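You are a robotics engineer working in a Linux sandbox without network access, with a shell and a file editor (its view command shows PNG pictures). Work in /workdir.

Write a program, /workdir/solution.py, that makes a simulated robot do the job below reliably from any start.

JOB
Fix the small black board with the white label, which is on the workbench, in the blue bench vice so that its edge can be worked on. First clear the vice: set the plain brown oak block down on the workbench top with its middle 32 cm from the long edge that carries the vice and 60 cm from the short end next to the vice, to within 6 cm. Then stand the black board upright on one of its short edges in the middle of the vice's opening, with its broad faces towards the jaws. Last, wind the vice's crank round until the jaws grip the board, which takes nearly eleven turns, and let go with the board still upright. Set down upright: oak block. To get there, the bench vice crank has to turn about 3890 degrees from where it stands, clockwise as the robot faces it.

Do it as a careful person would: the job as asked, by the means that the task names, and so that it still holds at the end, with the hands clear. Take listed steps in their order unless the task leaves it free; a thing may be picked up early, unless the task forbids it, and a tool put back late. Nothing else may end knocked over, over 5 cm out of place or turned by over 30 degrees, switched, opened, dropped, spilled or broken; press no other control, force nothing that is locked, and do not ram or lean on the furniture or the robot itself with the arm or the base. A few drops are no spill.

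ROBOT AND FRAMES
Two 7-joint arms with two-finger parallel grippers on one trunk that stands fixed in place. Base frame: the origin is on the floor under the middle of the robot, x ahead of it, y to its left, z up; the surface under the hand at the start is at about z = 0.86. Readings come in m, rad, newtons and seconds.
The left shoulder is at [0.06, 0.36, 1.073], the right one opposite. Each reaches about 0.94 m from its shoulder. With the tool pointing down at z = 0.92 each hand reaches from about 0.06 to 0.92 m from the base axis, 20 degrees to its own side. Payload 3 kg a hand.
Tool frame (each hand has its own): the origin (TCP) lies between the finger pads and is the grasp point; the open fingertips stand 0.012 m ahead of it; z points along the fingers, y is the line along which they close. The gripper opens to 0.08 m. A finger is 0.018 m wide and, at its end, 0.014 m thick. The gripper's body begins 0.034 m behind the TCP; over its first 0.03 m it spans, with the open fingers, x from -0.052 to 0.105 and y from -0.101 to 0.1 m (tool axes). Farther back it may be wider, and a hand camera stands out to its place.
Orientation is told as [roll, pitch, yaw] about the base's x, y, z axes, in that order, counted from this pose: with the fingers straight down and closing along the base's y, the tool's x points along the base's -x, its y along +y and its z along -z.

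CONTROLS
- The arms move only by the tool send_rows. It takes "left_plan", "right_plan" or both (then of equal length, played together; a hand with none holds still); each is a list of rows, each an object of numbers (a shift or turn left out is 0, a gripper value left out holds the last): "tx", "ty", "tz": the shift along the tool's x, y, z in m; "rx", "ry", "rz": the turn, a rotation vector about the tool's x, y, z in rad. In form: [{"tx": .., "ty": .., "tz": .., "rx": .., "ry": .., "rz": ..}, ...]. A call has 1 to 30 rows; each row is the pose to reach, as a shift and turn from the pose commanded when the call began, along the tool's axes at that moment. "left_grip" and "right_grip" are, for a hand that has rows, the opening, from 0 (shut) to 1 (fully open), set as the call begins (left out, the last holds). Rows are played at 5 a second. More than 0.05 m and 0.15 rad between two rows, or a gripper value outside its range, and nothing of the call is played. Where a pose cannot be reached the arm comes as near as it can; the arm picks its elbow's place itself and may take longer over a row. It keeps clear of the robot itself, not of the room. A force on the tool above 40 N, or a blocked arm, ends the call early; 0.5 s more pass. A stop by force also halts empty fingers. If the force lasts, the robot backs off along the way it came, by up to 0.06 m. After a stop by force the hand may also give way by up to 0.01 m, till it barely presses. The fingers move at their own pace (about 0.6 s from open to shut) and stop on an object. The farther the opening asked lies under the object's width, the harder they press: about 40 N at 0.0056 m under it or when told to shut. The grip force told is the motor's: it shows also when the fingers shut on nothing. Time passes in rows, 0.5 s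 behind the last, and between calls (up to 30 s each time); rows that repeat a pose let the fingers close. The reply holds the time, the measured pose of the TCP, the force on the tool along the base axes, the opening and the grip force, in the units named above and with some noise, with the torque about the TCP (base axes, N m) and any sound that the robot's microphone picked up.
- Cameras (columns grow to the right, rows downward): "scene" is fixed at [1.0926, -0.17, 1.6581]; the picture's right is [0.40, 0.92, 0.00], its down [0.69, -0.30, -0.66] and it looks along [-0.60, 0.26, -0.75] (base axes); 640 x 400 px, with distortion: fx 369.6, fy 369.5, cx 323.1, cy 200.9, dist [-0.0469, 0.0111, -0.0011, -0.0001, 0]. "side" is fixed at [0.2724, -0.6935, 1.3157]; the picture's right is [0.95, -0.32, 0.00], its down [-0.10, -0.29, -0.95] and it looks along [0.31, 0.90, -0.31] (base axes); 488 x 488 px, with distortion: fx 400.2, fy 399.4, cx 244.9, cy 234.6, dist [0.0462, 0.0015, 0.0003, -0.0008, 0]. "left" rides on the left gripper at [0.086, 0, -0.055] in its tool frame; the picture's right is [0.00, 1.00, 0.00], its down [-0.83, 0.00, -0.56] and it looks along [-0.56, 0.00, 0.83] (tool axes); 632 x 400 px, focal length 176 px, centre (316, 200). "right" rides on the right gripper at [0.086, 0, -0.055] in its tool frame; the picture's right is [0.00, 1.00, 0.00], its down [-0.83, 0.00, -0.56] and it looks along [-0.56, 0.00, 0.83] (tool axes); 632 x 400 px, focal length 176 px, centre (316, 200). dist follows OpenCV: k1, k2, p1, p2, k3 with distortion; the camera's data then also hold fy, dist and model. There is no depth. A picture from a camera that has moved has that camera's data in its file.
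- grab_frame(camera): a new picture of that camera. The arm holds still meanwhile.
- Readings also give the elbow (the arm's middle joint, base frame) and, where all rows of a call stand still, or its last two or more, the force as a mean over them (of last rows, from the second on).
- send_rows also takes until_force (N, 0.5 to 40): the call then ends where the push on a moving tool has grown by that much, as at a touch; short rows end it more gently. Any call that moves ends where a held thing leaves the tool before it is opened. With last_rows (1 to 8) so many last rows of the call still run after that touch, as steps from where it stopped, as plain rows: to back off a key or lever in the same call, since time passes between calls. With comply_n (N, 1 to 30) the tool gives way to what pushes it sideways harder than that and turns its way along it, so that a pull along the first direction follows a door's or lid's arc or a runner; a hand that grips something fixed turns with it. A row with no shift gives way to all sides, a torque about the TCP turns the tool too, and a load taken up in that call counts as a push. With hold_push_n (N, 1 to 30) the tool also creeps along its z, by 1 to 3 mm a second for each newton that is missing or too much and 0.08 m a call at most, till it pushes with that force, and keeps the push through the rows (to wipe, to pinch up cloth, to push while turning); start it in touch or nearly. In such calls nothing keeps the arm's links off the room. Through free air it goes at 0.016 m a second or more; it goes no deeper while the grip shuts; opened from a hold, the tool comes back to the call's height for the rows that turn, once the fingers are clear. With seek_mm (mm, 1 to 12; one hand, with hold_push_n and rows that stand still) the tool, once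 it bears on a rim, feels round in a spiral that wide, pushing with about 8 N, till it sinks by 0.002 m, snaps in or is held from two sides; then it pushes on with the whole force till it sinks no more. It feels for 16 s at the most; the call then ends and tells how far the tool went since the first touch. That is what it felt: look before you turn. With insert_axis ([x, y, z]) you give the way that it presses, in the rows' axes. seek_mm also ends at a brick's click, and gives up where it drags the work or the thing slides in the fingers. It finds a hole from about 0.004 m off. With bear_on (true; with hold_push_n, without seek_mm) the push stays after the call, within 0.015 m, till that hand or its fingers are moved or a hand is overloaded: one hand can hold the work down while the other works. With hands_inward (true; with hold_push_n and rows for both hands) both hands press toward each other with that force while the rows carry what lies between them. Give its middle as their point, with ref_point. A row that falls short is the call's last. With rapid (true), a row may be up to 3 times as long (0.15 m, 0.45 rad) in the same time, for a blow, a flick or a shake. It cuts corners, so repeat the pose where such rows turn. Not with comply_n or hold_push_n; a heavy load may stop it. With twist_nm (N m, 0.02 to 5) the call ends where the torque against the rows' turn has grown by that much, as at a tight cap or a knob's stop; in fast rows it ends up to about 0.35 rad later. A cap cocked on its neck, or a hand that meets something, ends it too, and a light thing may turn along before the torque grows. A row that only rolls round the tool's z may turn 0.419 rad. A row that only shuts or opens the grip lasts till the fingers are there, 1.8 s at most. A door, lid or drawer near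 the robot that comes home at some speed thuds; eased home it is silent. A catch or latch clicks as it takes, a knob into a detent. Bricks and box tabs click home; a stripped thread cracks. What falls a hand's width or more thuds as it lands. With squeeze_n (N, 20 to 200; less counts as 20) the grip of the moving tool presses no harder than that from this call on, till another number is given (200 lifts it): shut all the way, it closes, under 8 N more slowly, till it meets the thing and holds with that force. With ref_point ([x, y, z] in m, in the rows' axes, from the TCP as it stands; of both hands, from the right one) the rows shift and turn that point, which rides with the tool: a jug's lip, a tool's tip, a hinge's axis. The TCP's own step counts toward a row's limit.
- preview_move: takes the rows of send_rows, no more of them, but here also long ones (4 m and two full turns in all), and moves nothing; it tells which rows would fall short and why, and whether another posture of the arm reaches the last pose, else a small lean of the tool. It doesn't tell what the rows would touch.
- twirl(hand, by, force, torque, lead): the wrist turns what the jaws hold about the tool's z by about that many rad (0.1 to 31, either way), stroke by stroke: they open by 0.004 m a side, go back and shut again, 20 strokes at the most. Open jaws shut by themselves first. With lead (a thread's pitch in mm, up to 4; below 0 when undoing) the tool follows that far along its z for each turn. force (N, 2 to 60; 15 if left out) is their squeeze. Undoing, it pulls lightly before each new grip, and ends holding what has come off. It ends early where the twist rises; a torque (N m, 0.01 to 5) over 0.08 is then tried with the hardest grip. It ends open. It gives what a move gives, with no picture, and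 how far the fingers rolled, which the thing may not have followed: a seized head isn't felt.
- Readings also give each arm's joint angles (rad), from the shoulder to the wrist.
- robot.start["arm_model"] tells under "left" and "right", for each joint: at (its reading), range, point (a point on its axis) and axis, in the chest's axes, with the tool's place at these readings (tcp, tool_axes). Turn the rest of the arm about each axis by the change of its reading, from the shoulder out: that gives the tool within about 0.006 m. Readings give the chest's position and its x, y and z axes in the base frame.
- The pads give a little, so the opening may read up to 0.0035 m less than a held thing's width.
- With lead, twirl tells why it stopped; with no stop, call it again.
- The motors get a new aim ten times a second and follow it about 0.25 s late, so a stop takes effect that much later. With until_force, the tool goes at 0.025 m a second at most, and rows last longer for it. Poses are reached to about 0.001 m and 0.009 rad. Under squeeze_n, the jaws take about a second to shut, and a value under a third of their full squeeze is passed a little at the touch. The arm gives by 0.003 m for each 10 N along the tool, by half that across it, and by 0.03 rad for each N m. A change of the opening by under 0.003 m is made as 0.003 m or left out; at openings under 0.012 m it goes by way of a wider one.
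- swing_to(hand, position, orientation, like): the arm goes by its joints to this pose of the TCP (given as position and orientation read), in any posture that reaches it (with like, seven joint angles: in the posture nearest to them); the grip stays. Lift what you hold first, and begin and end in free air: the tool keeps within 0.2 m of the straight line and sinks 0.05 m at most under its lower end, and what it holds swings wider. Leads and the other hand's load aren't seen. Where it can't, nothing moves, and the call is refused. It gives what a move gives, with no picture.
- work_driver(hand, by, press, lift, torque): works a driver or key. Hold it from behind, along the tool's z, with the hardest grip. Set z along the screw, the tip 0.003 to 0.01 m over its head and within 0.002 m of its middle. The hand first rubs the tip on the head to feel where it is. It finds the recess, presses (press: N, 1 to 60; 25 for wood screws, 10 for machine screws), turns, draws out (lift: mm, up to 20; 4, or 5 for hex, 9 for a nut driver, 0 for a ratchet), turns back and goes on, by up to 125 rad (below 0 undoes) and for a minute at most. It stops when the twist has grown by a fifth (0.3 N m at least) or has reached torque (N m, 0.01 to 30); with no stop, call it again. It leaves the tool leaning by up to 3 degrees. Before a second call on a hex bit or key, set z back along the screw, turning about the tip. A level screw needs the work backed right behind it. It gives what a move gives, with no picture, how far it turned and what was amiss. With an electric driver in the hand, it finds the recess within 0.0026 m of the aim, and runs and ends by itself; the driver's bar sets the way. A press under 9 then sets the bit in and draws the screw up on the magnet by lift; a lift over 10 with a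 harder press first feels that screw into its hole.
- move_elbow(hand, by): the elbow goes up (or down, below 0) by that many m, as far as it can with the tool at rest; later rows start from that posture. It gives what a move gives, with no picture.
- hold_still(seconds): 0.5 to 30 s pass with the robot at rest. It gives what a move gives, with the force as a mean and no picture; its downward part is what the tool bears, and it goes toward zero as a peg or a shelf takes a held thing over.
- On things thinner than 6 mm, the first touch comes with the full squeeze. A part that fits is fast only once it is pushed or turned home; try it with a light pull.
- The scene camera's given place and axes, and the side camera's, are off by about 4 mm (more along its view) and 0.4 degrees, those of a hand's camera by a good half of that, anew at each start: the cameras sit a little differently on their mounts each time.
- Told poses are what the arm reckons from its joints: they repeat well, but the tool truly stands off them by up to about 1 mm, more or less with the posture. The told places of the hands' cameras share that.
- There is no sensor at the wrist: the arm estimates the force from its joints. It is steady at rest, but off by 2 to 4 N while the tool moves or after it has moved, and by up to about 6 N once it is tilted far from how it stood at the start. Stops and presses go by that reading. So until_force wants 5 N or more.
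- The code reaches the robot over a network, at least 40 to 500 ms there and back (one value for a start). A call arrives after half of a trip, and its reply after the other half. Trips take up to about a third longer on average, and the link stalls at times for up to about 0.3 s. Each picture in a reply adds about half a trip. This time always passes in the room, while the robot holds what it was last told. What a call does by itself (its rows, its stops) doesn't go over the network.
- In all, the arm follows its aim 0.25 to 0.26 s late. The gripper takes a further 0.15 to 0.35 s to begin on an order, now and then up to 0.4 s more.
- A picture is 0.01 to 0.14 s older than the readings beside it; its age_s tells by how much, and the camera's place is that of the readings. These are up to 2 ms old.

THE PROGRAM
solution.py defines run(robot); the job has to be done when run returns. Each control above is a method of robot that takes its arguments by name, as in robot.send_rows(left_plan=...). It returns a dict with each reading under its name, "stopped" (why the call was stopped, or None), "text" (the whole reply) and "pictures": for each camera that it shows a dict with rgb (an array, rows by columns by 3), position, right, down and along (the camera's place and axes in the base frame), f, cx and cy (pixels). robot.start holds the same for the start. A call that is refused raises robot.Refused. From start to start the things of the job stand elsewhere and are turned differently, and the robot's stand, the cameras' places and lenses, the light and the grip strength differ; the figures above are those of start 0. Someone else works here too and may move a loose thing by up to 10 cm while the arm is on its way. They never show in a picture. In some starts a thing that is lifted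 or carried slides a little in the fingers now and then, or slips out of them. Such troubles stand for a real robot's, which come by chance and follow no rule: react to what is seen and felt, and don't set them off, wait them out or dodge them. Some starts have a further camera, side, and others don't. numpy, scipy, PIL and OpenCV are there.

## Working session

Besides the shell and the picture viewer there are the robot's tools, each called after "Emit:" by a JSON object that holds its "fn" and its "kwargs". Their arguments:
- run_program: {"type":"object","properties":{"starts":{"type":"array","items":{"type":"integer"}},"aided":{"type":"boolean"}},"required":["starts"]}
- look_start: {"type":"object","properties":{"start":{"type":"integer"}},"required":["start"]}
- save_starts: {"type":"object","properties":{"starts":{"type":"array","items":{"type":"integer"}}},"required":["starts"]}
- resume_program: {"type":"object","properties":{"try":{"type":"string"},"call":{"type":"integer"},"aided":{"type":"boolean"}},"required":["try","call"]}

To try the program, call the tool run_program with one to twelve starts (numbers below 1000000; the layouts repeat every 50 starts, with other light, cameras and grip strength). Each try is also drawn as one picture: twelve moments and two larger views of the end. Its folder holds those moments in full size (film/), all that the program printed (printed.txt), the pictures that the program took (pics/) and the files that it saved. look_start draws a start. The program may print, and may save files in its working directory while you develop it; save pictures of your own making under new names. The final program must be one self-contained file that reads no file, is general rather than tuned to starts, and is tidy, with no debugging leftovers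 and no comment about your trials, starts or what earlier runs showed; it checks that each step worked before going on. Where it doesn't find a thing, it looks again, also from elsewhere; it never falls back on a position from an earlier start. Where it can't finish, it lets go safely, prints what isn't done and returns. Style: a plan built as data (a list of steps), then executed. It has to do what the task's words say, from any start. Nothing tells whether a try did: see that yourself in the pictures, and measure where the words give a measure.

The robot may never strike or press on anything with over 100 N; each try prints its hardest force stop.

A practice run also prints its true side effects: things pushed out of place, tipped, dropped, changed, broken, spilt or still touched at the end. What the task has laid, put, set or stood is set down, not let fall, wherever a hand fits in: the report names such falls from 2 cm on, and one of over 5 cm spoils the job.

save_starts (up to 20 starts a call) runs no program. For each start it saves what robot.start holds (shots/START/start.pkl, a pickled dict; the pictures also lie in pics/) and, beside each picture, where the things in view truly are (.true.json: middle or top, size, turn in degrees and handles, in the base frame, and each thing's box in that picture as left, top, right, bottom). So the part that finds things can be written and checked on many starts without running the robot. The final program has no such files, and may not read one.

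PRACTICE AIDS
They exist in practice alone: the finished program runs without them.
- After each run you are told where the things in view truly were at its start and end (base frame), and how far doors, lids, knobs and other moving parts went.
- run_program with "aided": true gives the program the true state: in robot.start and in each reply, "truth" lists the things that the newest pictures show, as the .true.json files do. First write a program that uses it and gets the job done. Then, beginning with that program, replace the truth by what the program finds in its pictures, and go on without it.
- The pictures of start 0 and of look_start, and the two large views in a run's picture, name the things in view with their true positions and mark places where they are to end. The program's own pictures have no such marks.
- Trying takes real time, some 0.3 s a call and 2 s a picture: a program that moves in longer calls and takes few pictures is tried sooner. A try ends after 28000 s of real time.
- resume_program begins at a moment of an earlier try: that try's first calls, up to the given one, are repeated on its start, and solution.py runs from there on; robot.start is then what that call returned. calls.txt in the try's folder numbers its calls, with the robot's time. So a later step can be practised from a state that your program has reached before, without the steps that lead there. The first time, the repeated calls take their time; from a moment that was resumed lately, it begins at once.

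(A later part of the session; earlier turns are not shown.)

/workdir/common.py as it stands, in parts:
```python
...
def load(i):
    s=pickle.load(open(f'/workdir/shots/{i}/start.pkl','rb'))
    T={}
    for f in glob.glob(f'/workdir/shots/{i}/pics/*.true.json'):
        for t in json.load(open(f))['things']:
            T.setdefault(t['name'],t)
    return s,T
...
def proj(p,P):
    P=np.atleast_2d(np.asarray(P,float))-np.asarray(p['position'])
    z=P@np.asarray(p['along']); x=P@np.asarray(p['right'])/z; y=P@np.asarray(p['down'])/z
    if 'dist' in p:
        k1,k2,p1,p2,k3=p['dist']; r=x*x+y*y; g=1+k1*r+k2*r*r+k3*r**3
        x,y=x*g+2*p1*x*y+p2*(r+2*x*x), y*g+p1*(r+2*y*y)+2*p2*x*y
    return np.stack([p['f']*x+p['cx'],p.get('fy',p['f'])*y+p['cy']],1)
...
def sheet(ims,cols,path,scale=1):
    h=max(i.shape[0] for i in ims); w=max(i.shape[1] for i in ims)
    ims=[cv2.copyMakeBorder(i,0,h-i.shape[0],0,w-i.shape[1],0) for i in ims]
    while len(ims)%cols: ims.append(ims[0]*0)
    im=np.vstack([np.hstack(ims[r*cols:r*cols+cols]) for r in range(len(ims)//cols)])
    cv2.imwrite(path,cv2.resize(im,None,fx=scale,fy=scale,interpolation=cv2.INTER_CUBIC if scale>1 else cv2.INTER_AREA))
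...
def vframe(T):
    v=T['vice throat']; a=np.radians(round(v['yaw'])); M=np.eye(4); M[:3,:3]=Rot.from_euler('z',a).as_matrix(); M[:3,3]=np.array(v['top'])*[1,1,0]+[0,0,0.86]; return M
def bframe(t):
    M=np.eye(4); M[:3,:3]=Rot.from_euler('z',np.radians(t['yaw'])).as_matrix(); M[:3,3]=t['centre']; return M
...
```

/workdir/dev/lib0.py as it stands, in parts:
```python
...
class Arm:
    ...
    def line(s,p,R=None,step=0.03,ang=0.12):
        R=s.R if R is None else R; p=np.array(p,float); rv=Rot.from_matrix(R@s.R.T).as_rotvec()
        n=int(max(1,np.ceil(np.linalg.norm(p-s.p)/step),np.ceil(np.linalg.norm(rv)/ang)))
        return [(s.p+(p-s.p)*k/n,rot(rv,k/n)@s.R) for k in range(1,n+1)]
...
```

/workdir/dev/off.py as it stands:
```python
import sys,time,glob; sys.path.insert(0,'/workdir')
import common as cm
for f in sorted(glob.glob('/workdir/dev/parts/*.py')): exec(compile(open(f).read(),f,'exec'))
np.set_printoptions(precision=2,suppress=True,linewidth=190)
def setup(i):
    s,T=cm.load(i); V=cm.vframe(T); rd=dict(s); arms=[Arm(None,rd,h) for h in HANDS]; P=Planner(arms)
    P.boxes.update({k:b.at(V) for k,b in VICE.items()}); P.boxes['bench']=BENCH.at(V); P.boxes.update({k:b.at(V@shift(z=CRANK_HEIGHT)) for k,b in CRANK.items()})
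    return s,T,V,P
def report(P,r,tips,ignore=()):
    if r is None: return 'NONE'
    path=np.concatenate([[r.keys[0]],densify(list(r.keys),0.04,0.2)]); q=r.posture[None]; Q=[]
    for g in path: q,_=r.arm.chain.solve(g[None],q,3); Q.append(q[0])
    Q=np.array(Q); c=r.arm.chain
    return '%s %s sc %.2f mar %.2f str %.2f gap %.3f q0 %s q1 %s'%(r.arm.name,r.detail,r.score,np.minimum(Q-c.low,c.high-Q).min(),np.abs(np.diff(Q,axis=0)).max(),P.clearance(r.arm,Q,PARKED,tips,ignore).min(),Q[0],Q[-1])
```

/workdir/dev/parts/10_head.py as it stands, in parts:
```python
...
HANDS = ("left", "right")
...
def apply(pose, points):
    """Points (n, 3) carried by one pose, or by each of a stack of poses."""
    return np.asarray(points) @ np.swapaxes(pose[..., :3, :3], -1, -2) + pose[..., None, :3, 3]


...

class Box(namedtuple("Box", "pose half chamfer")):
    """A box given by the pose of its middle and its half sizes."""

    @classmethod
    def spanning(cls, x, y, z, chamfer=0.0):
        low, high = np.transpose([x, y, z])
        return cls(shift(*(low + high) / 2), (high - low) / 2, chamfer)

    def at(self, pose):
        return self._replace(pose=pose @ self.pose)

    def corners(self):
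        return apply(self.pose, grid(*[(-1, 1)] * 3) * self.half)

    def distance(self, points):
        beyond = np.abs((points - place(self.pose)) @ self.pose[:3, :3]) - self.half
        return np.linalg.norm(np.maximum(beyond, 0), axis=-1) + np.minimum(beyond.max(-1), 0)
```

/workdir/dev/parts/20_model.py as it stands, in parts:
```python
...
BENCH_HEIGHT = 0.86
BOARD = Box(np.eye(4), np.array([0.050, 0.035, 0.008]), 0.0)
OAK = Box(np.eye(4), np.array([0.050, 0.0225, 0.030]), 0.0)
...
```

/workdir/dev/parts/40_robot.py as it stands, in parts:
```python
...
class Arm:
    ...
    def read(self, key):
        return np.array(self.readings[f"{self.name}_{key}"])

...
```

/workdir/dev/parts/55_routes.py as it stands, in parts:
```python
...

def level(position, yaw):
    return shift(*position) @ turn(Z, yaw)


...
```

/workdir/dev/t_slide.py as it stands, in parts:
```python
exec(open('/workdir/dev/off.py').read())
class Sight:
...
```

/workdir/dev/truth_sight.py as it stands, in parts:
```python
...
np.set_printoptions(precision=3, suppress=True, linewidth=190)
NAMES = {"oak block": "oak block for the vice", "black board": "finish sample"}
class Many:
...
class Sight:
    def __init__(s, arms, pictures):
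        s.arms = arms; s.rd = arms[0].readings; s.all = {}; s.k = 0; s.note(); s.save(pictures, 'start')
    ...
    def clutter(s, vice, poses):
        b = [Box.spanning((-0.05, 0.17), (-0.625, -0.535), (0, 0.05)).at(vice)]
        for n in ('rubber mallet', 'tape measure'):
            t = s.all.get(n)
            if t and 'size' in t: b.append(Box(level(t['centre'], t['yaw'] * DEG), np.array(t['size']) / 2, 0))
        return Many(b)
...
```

View /workdir/v/a.png

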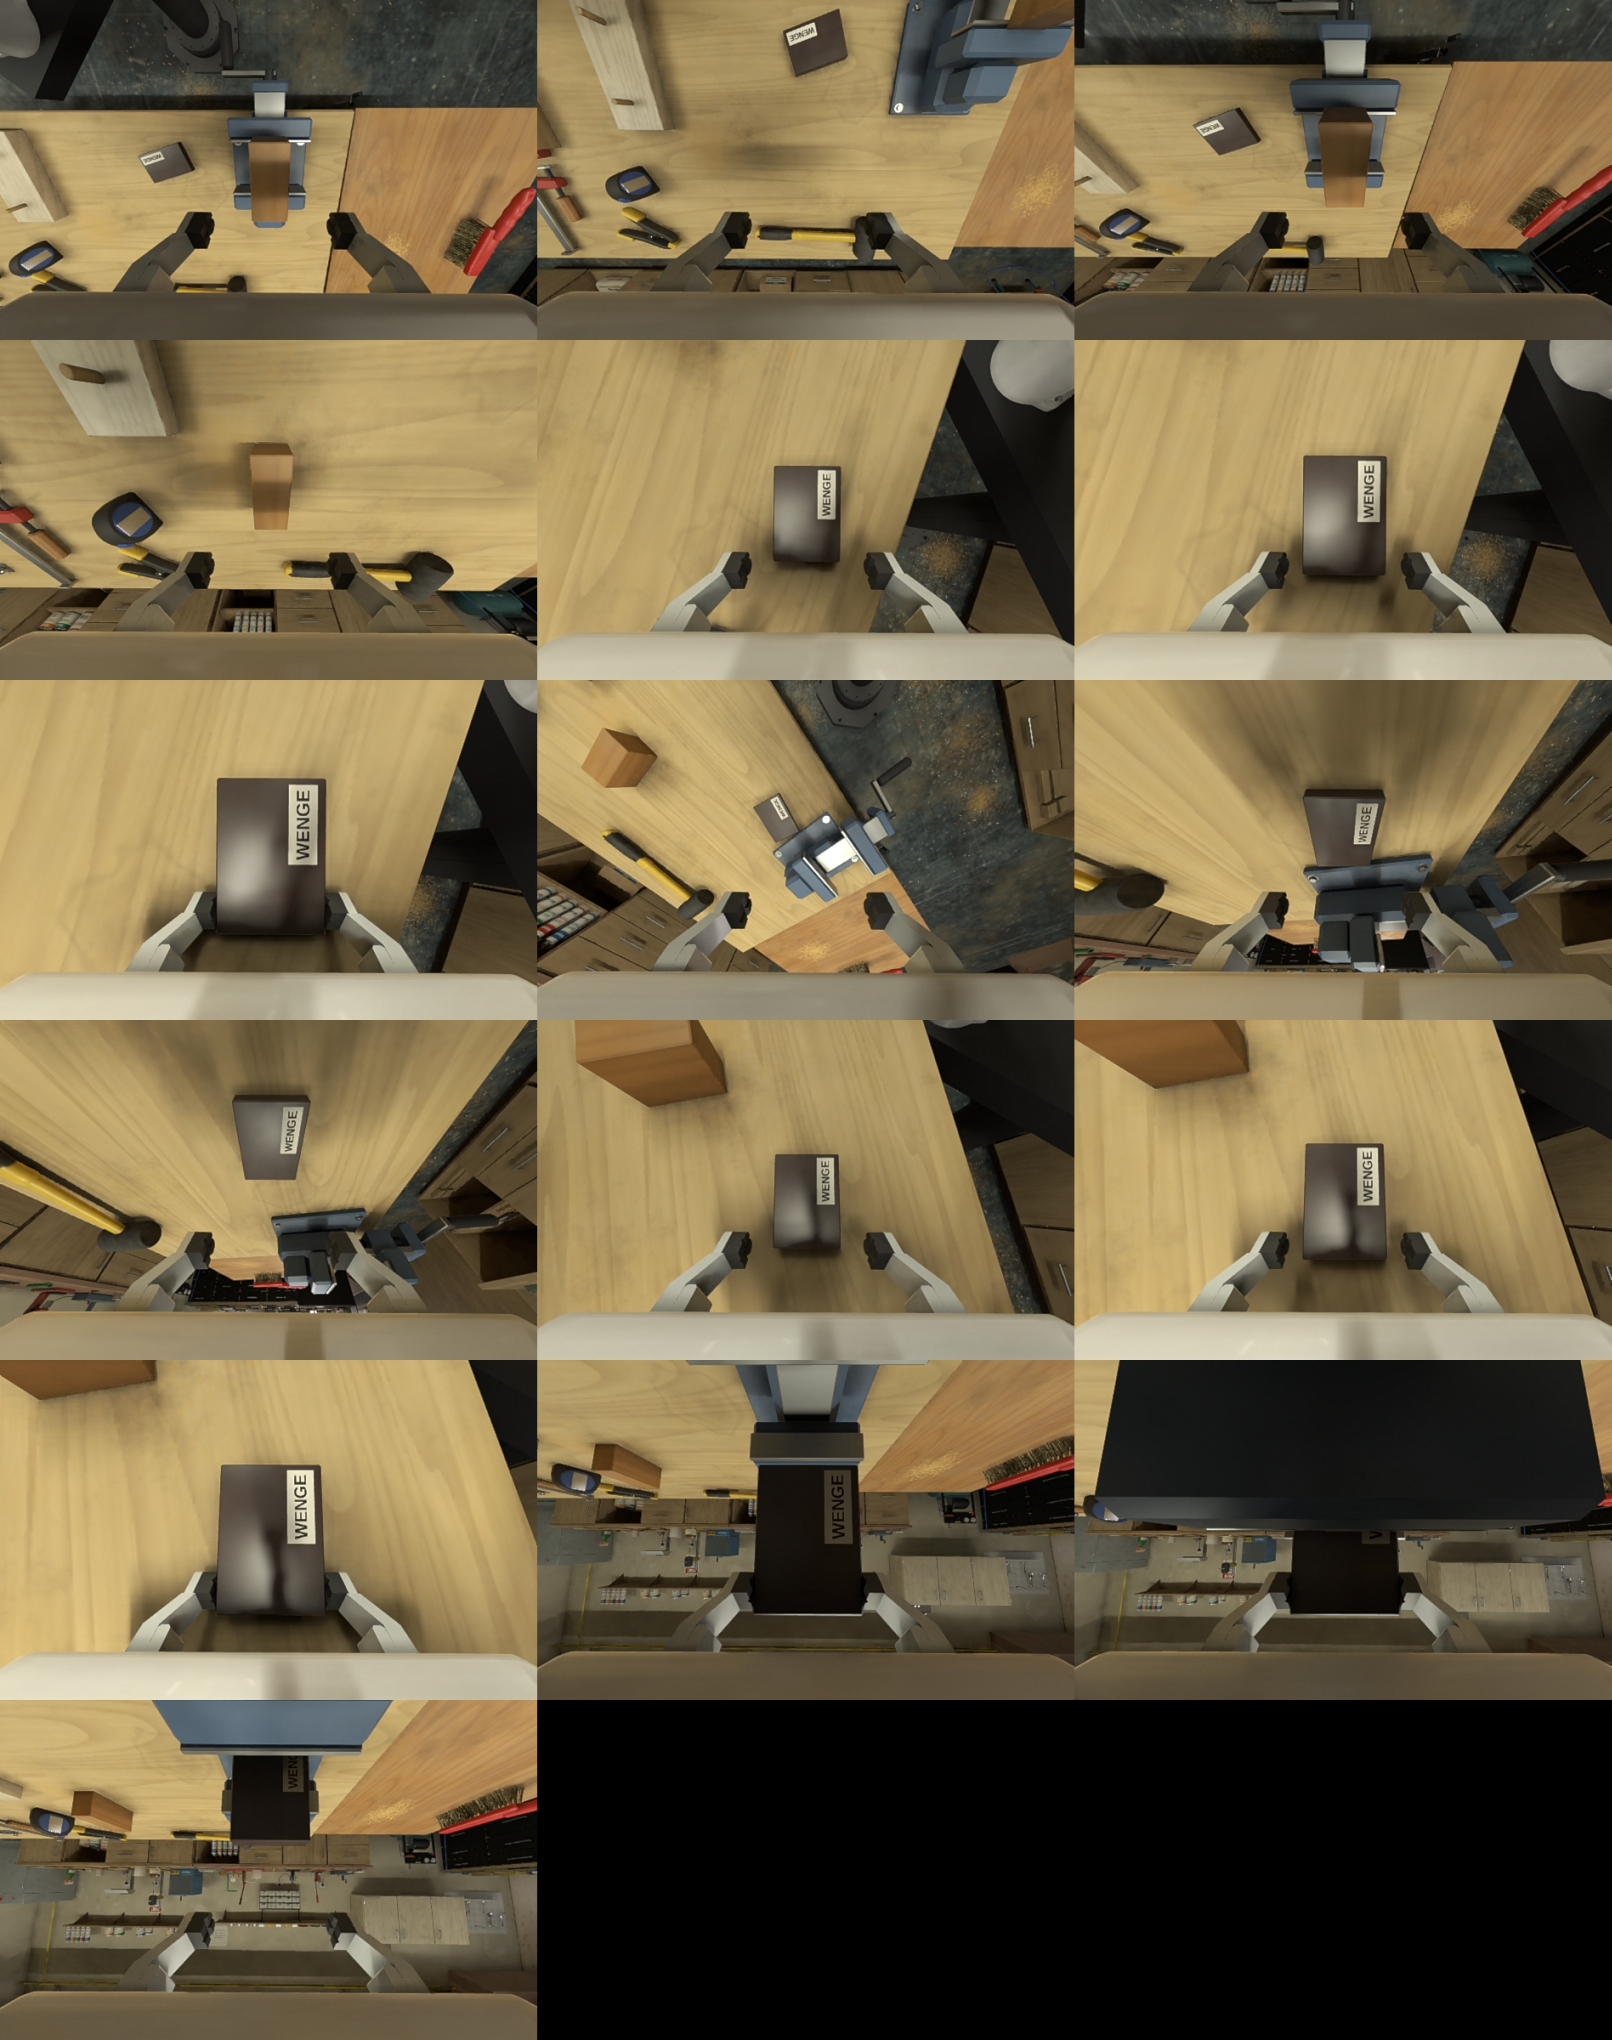

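```bash
cd /workdir; python3 - <<'EOF'
import re
p='dev/parts/10_head.py'; s=open(p).read()
s=s.replace('"pose half chamfer"','"pose half"').replace("def spanning(cls, x, y, z, chamfer=0.0):","def spanning(cls, x, y, z):").replace("(high - low) / 2, chamfer)","(high - low) / 2)")
open(p,'w').write(s)
p='dev/parts/20_model.py'; s=open(p).read()
s=re.sub(r"\), 0\.00\d\),","))," ,s).replace("]), 0.0)","]))")
open(p,'w').write(s)
p='dev/truth_sight.py'; s=open(p).read()
s=s.replace("/ 2, 0))","/ 2))"); open(p,'w').write(s)
EOF
cat > dev/t_col.py <<'EOF'
exec(open('/workdir/dev/off.py').read())
import pickle
rng=np.random.default_rng(0)
def feats(p):
    l=np.log(cv2.GaussianBlur(p['rgb'].astype(np.float32),(0,0),0.8)+6)
    return np.dstack([(l[...,0]+l[...,1])/2-l[...,2],l[...,0]-l[...,1],l.mean(2)])
def samp(p,F,P):
    uv=cm.proj(p,P); z=(P-p['position'])@p['along']; ok=(z>0.02)&(uv[:,0]>1)&(uv[:,0]<F.shape[1]-1)&(uv[:,1]>1)&(uv[:,1]<(245 if p['f']<200 else F.shape[0]-1))
    return F[uv[ok,1].astype(int),uv[ok,0].astype(int)]
D={k:[] for k in 'bench board oak vice floor neigh'.split()}; W=[]
items=[]
for f in sorted(glob.glob('/workdir/runs/008*/g_*.pkl')):
    r=pickle.load(open(f,'rb'))
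    if 'start' not in f.split('/')[-1]: items.append((r['pictures'],r['all'],f.split('/')[-2]))
for i in range(40):
    s,T=cm.load(i); items.append(({k:v for k,v in s['pictures'].items() if k in HANDS},T,i))
for pics,T,tag in items:
    V=cm.vframe(T)
    for cam,p in pics.items():
        F=feats(p); b=samp(p,F,apply(V,rng.uniform((-0.07,-0.5,0),(0.5,0.15,0),(600,3))))
        if len(b)<150: continue
        w=np.median(b[b[:,2]>np.median(b[:,2])],0); W.append((tag,cam,w))
        D['bench'].append(b[:100]-w)
        for k,n,B in (('board','finish sample',BOARD),('oak','oak block for the vice',OAK)):
            t=T[n]
            if t['tilt']==0 and (k=='board' or t['centre'][2]<0.9 or True): D[k].append(samp(p,F,apply(cm.bframe(t),rng.uniform(-0.75,0.75,(100,3))*B.half))-w)
        D['vice'].append(samp(p,F,apply(V,rng.uniform((-0.07,0.035,0.09),(-0.045,0.05,0.11),(50,3))*[1,rng.choice([-1,1]),1]))-w)
        D['vice'].append(samp(p,F,apply(V,rng.uniform((-0.03,-0.07,0.01),(0.12,-0.06,0.012),(50,3))))-w)
        D['floor'].append(samp(p,F,apply(V,rng.uniform((-0.25,-0.4,0),(-0.12,-0.1,0),(60,3))))-w)
        D['neigh'].append(samp(p,F,apply(V,rng.uniform((-0.07,0.2,0),(0.2,0.4,0),(60,3))))-w)
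ims=[]
for ax in (1,2):
  for k,v in D.items():
    v=np.concatenate(v); yr=(-0.5,0.5) if ax==1 else (-2.8,0.4)
    H=np.histogram2d(-v[:,ax],v[:,0],(100,130),((-yr[1],-yr[0]),(-1.0,0.3)))[0]; im=cv2.applyColorMap((np.log1p(H)/np.log1p(H.max())*255).astype(np.uint8),cv2.COLORMAP_INFERNO); im=cv2.resize(im,None,fx=2.3,fy=3,interpolation=0)
    for x in np.arange(-1,0.31,0.2): u=int((x+1)/1.3*im.shape[1]); cv2.line(im,(u,0),(u,300),(70,70,70),1); cv2.putText(im,'%.1f'%x,(u,295),0,0.35,(0,255,0),1)
    for y in (np.arange(-0.4,0.5,0.1) if ax==1 else np.arange(-2.5,0.4,0.5)): u=int((yr[1]-y)/(yr[1]-yr[0])*300); cv2.line(im,(0,u),(400,u),(70,70,70),1); cv2.putText(im,'%.1f'%y,(0,u),0,0.35,(0,255,0),1)
    cv2.putText(im,k,(100,15),0,0.6,(255,255,255),1); ims.append(im)
cm.sheet(ims,6,'/workdir/v/a.png')
for t in ('008_start14','008_start0'): print([ (c,w.round(2).tolist()) for g,c,w in W if g==t][:9])
EOF
python3 dev/t_col.py | sed 's/0000[0-9]*//g; s/9999[0-9]*//g'
```

```text
[('right', [0.46, 0.14, 5.07]), ('right', [0.46, 0.14, 4.98]), ('right', [0.46, 0.14, 5.01]), ('right', [0.46, 0.14, 5.07]), ('right', [0.46, 0.14, 5.03]), ('right', [0.46, 0.14, 5.11]), ('right', [0.46, 0.14, 5.07]), ('right', [0.46, 0.14, 5.05]), ('right', [0.46, 0.14, 4.98])]
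[('left', [0.33, 0.09, 5.0]), ('left', [0.34, 0.09, 5.17]), ('right', [0.33, 0.07, 5.05]), ('right', [0.33, 0.07, 5.01]), ('left', [0.34, 0.09, 5.0]), ('left', [0.34, 0.09, 5.07]), ('right', [0.33, 0.07, 5.15]), ('right', [0.33, 0.07, 5.11]), ('right', [0.34, 0.07, 5.01])]
```

View /workdir/v/a.png

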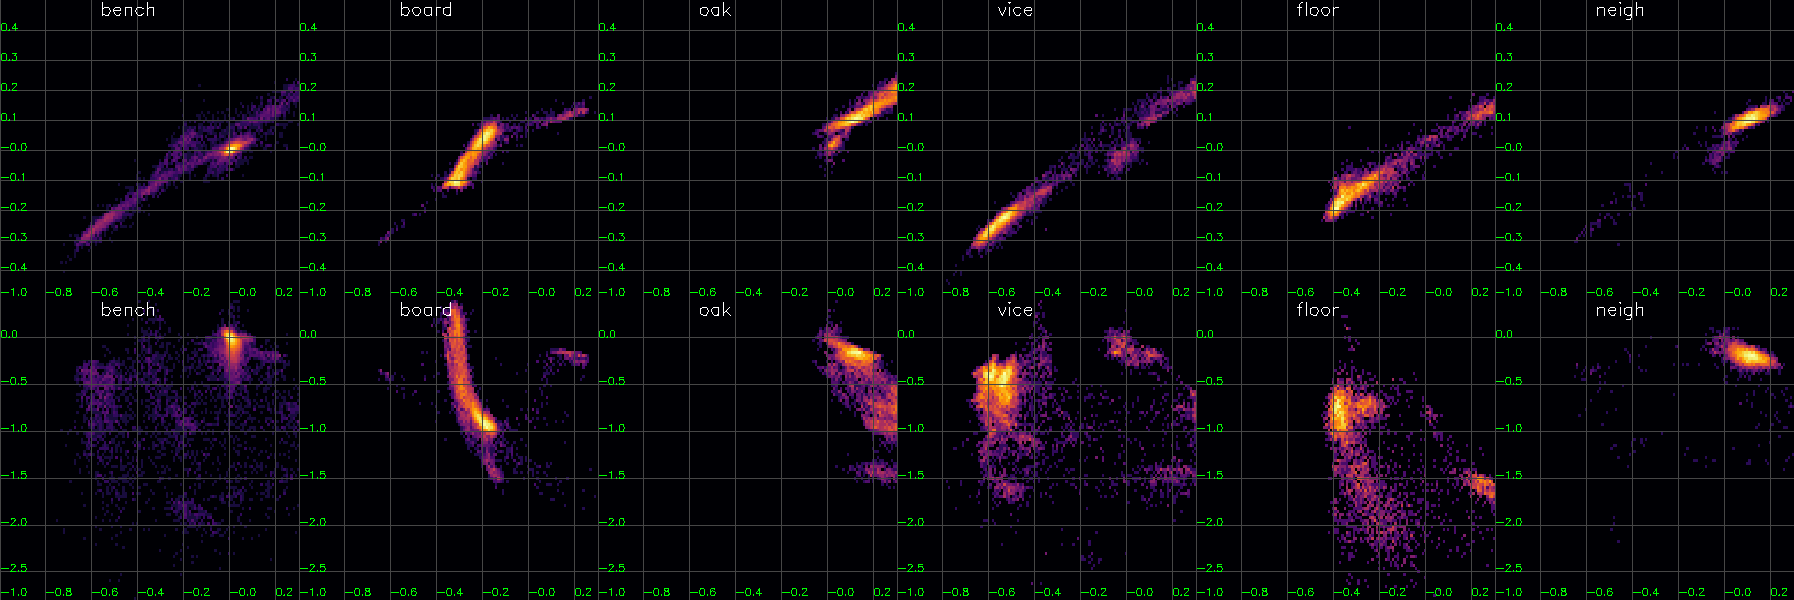

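```bash
cd /workdir && ls && ls dev dev/parts && wc -l dev/parts/* dev/*.py && cat dev/parts/10_head.py dev/parts/20_model.py
```

```text
common.py
dev
pics
runs
shots
solution.py
start0
v
dev:
e1.py
e2.py
e3.py
e4.py
e5.py
lib0.py
off.py
parts
t_col.py
t_crank.py
t_ik.py
t_pick.py
t_pick2.py
t_pick3.py
t_slide.py
truth_sight.py

dev/parts:
10_head.py
20_model.py
30_kin.py
40_robot.py
50_plan.py
55_routes.py
70_job.py
  122 dev/parts/10_head.py
   48 dev/parts/20_model.py
   68 dev/parts/30_kin.py
   78 dev/parts/40_robot.py
  128 dev/parts/50_plan.py
   82 dev/parts/55_routes.py
  315 dev/parts/70_job.py
   27 dev/e1.py
   21 dev/e2.py
   36 dev/e3.py
   19 dev/e4.py
   36 dev/e5.py
   76 dev/lib0.py
   14 dev/off.py
   40 dev/t_col.py
   17 dev/t_crank.py
   23 dev/t_ik.py
   15 dev/t_pick.py
   22 dev/t_pick2.py
   13 dev/t_pick3.py
   16 dev/t_slide.py
   60 dev/truth_sight.py
 1276 total
"""Clear a bench vice, stand the black board in it and wind it shut.

Poses are 4 x 4 matrices in the robot's base frame, lengths are metres and angles radians.
The vice's frame lies on the bench top under the middle of the open jaws: x runs along the
screw away from the crank and z points up. The frame of a loose thing lies in its middle,
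with x along its length.
"""
import heapq
from collections import namedtuple
from itertools import count, product

import cv2
import numpy as np
from scipy import ndimage, optimize
from scipy.spatial.transform import Rotation

DEG = np.pi / 180
X, Y, Z = np.eye(3)
HANDS = ("left", "right")


class Trouble(Exception):
    """A step did not go as planned; the message says what was seen or felt."""


# ---------------------------------------------------------------- geometry

def shift(x=0.0, y=0.0, z=0.0):
    pose = np.eye(4)
    pose[:3, 3] = x, y, z
    return pose


def turn(axis, angle=1.0):
    pose = np.eye(4)
    pose[:3, :3] = Rotation.from_rotvec(np.multiply(axis, angle)).as_matrix()
    return pose


def lean(tilt):
    """The tool with its camera towards -x and its fingers down, leaning towards +x by tilt."""
    return turn(Y, np.pi - tilt)


def inverse(pose):
    return np.linalg.inv(pose)


def apply(pose, points):
    """Points (n, 3) carried by one pose, or by each of a stack of poses."""
    return np.asarray(points) @ np.swapaxes(pose[..., :3, :3], -1, -2) + pose[..., None, :3, 3]


def place(pose):
    return pose[..., :3, 3]


def heading(direction):
    return np.arctan2(direction[1], direction[0])


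def wrap(angle):
    return (angle + np.pi) % (2 * np.pi) - np.pi


def rotation_vector(pose):
    return Rotation.from_matrix(pose[..., :3, :3]).as_rotvec()


def apart(a, b):
    """Distance and angle between two poses, or between two stacks of poses."""
    return np.linalg.norm(place(a) - place(b), axis=-1), np.linalg.norm(rotation_vector(inverse(a) @ b), axis=-1)


def blend(a, b, number):
    """So many poses on the straight way from a (left out) to b."""
    twist = rotation_vector(inverse(a) @ b)
    poses = np.array([a] * number)
    for pose, part in zip(poses, np.arange(1, number + 1) / number):
        pose[..., :3, :3] = a[..., :3, :3] @ Rotation.from_rotvec(part * twist).as_matrix()
        pose[..., :3, 3] += part * (place(b) - place(a))
    return poses


def densify(keys, step, twist):
    """The way through the key poses, without the first, in steps no longer than given."""
    legs = []
    for a, b in zip(keys, keys[1:]):
        distance, angle = apart(a, b)
        legs.append(blend(a, b, int(max(1, np.ceil(distance / step), np.ceil(angle / twist)))))
    return np.concatenate(legs)


def grid(*axes):
    return np.array(list(product(*axes)), float)


def ball_gaps(centres, radii, other_centres, other_radii):
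    """The least gap between two sets of balls, for each of a stack of such sets."""
    distances = np.linalg.norm(centres[:, :, None] - other_centres[:, None], axis=-1)
    return (distances - radii[:, None] - other_radii).min((1, 2))


class Box(namedtuple("Box", "pose half")):
    """A box given by the pose of its middle and its half sizes."""

    @classmethod
    def spanning(cls, x, y, z):
        low, high = np.transpose([x, y, z])
        return cls(shift(*(low + high) / 2), (high - low) / 2)

    def at(self, pose):
        return self._replace(pose=pose @ self.pose)

    def corners(self):
        return apply(self.pose, grid(*[(-1, 1)] * 3) * self.half)

    def distance(self, points):
        beyond = np.abs((points - place(self.pose)) @ self.pose[:3, :3]) - self.half
        return np.linalg.norm(np.maximum(beyond, 0), axis=-1) + np.minimum(beyond.max(-1), 0)


# ---------------------------------------------------------------- the things and the robot

BENCH_HEIGHT = 0.86
BOARD = Box(np.eye(4), np.array([0.050, 0.035, 0.008]))
OAK = Box(np.eye(4), np.array([0.050, 0.0225, 0.030]))
VICE = {
    "foot": Box.spanning((-0.047, 0.137), (-0.079, 0.079), (0.0, 0.012)),
    "body": Box.spanning((-0.020, 0.132), (-0.036, 0.036), (0.012, 0.064)),
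    "fixed jaw": Box.spanning((0.041, 0.075), (-0.058, 0.058), (0.066, 0.120)),
    "anvil": Box.spanning((0.078, 0.124), (-0.030, 0.030), (0.064, 0.112)),
    "moving jaw": Box.spanning((-0.077, -0.040), (-0.058, 0.058), (0.070, 0.120)),
    "nut": Box.spanning((-0.082, -0.044), (-0.032, 0.032), (0.020, 0.070)),
    "slide": Box.spanning((-0.115, 0.041), (-0.024, 0.024), (0.058, 0.070)),
    "end plate": Box.spanning((-0.131, -0.114), (-0.030, 0.030), (0.010, 0.072)),
}
SLIDE_TOP, JAW_TOP = 0.070, 0.120
CRANK_HEIGHT, CRANK_RADIUS, CRANK_GRIP_X, HANDLE_WIDTH = 0.040, 0.070, -0.190, 0.020
PEDESTAL = Box.spanning((-0.20, 0.17), (-0.50, 0.50), (0.0, 0.745))

# Balls (x, y, z, radius) in the tool's frame that cover the hand, its camera and the last link.
HAND_BALLS = np.array(
    [(0, y, z, r) for y in (-0.08, -0.04, 0, 0.04, 0.08) for z, r in ((-0.056, 0.026), (-0.098, 0.032))]
    + [(-0.036, y, -0.064, 0.023) for y in (-0.012, 0.012)]
    + [(0.094, y, -0.068, 0.021) for y in (-0.010, 0.010)]
    + [(0.055, 0, -0.086, 0.014), (0, 0, -0.145, 0.05), (0, 0, -0.2, 0.052), (0, 0, -0.245, 0.05)]
    + [(0, y, -0.128, 0.034) for y in (-0.065, 0.065)])


FULL_OPENING, ROWS_PER_CALL, ROW_TURN, TOUCH_FORCE = 0.08, 20, 0.13, 6.0
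BASE_BALLS, INNER_BALLS = 5, 10
AMPLE_GAP, LEAST_GAP = 0.03, 0.006
SUPPORTS = ("bench", "slide", "body")
HOME = np.array([0.0, -0.3, 0.0, 2.1, 0.0, 1.3, 0.0])
PARKED = np.array([-1.1, -0.3, 0.0, 2.1, 0.0, 1.3, -0.8])
BENCH = Box.spanning((-0.09, 0.55), (-1.92, 1.0), (-0.86, 0.0))
CRANK_SWEEP = Box.spanning((-0.156, -0.131), (-0.082, 0.082), (-0.042, 0.122))
CRANK = {
    "crank arm": Box.spanning((-0.155, -0.131), (-0.080, 0.013), (-0.012, 0.012)),
    "crank handle": Box.spanning((-0.216, -0.146), (-0.081, -0.059), (-0.011, 0.011)),
}
HAND_CAMERA, CLEAR_SIGHT = np.array([0.086, 0, -0.055]), np.array([-0.407, 0, 0.914])
THINGS = {"oak block": OAK, "black board": BOARD}
OAK_FROM_EDGE, OAK_FROM_END, OAK_TOLERANCE = 0.32, 0.60, 0.05
WIND_ANGLE, GRIP_FORCE = 3890 * DEG, 22.0
SEARCH_POINTS = np.array([(-0.02, 0, 0), (0.2, -0.25, 0), (0.25, 0, 0), (0.2, -0.5, 0), (0.0, -0.3, 0)])
SLIDE_OPENING, MOST_ATTEMPTS = 0.032, 8
OAK_BOXES = ("oak block", "oak's place")
SLIDE_SPOTS = grid(np.arange(0.02, 0.36, 0.045), np.arange(-0.45, 0.11, 0.05), BOARD.half[2:])
```

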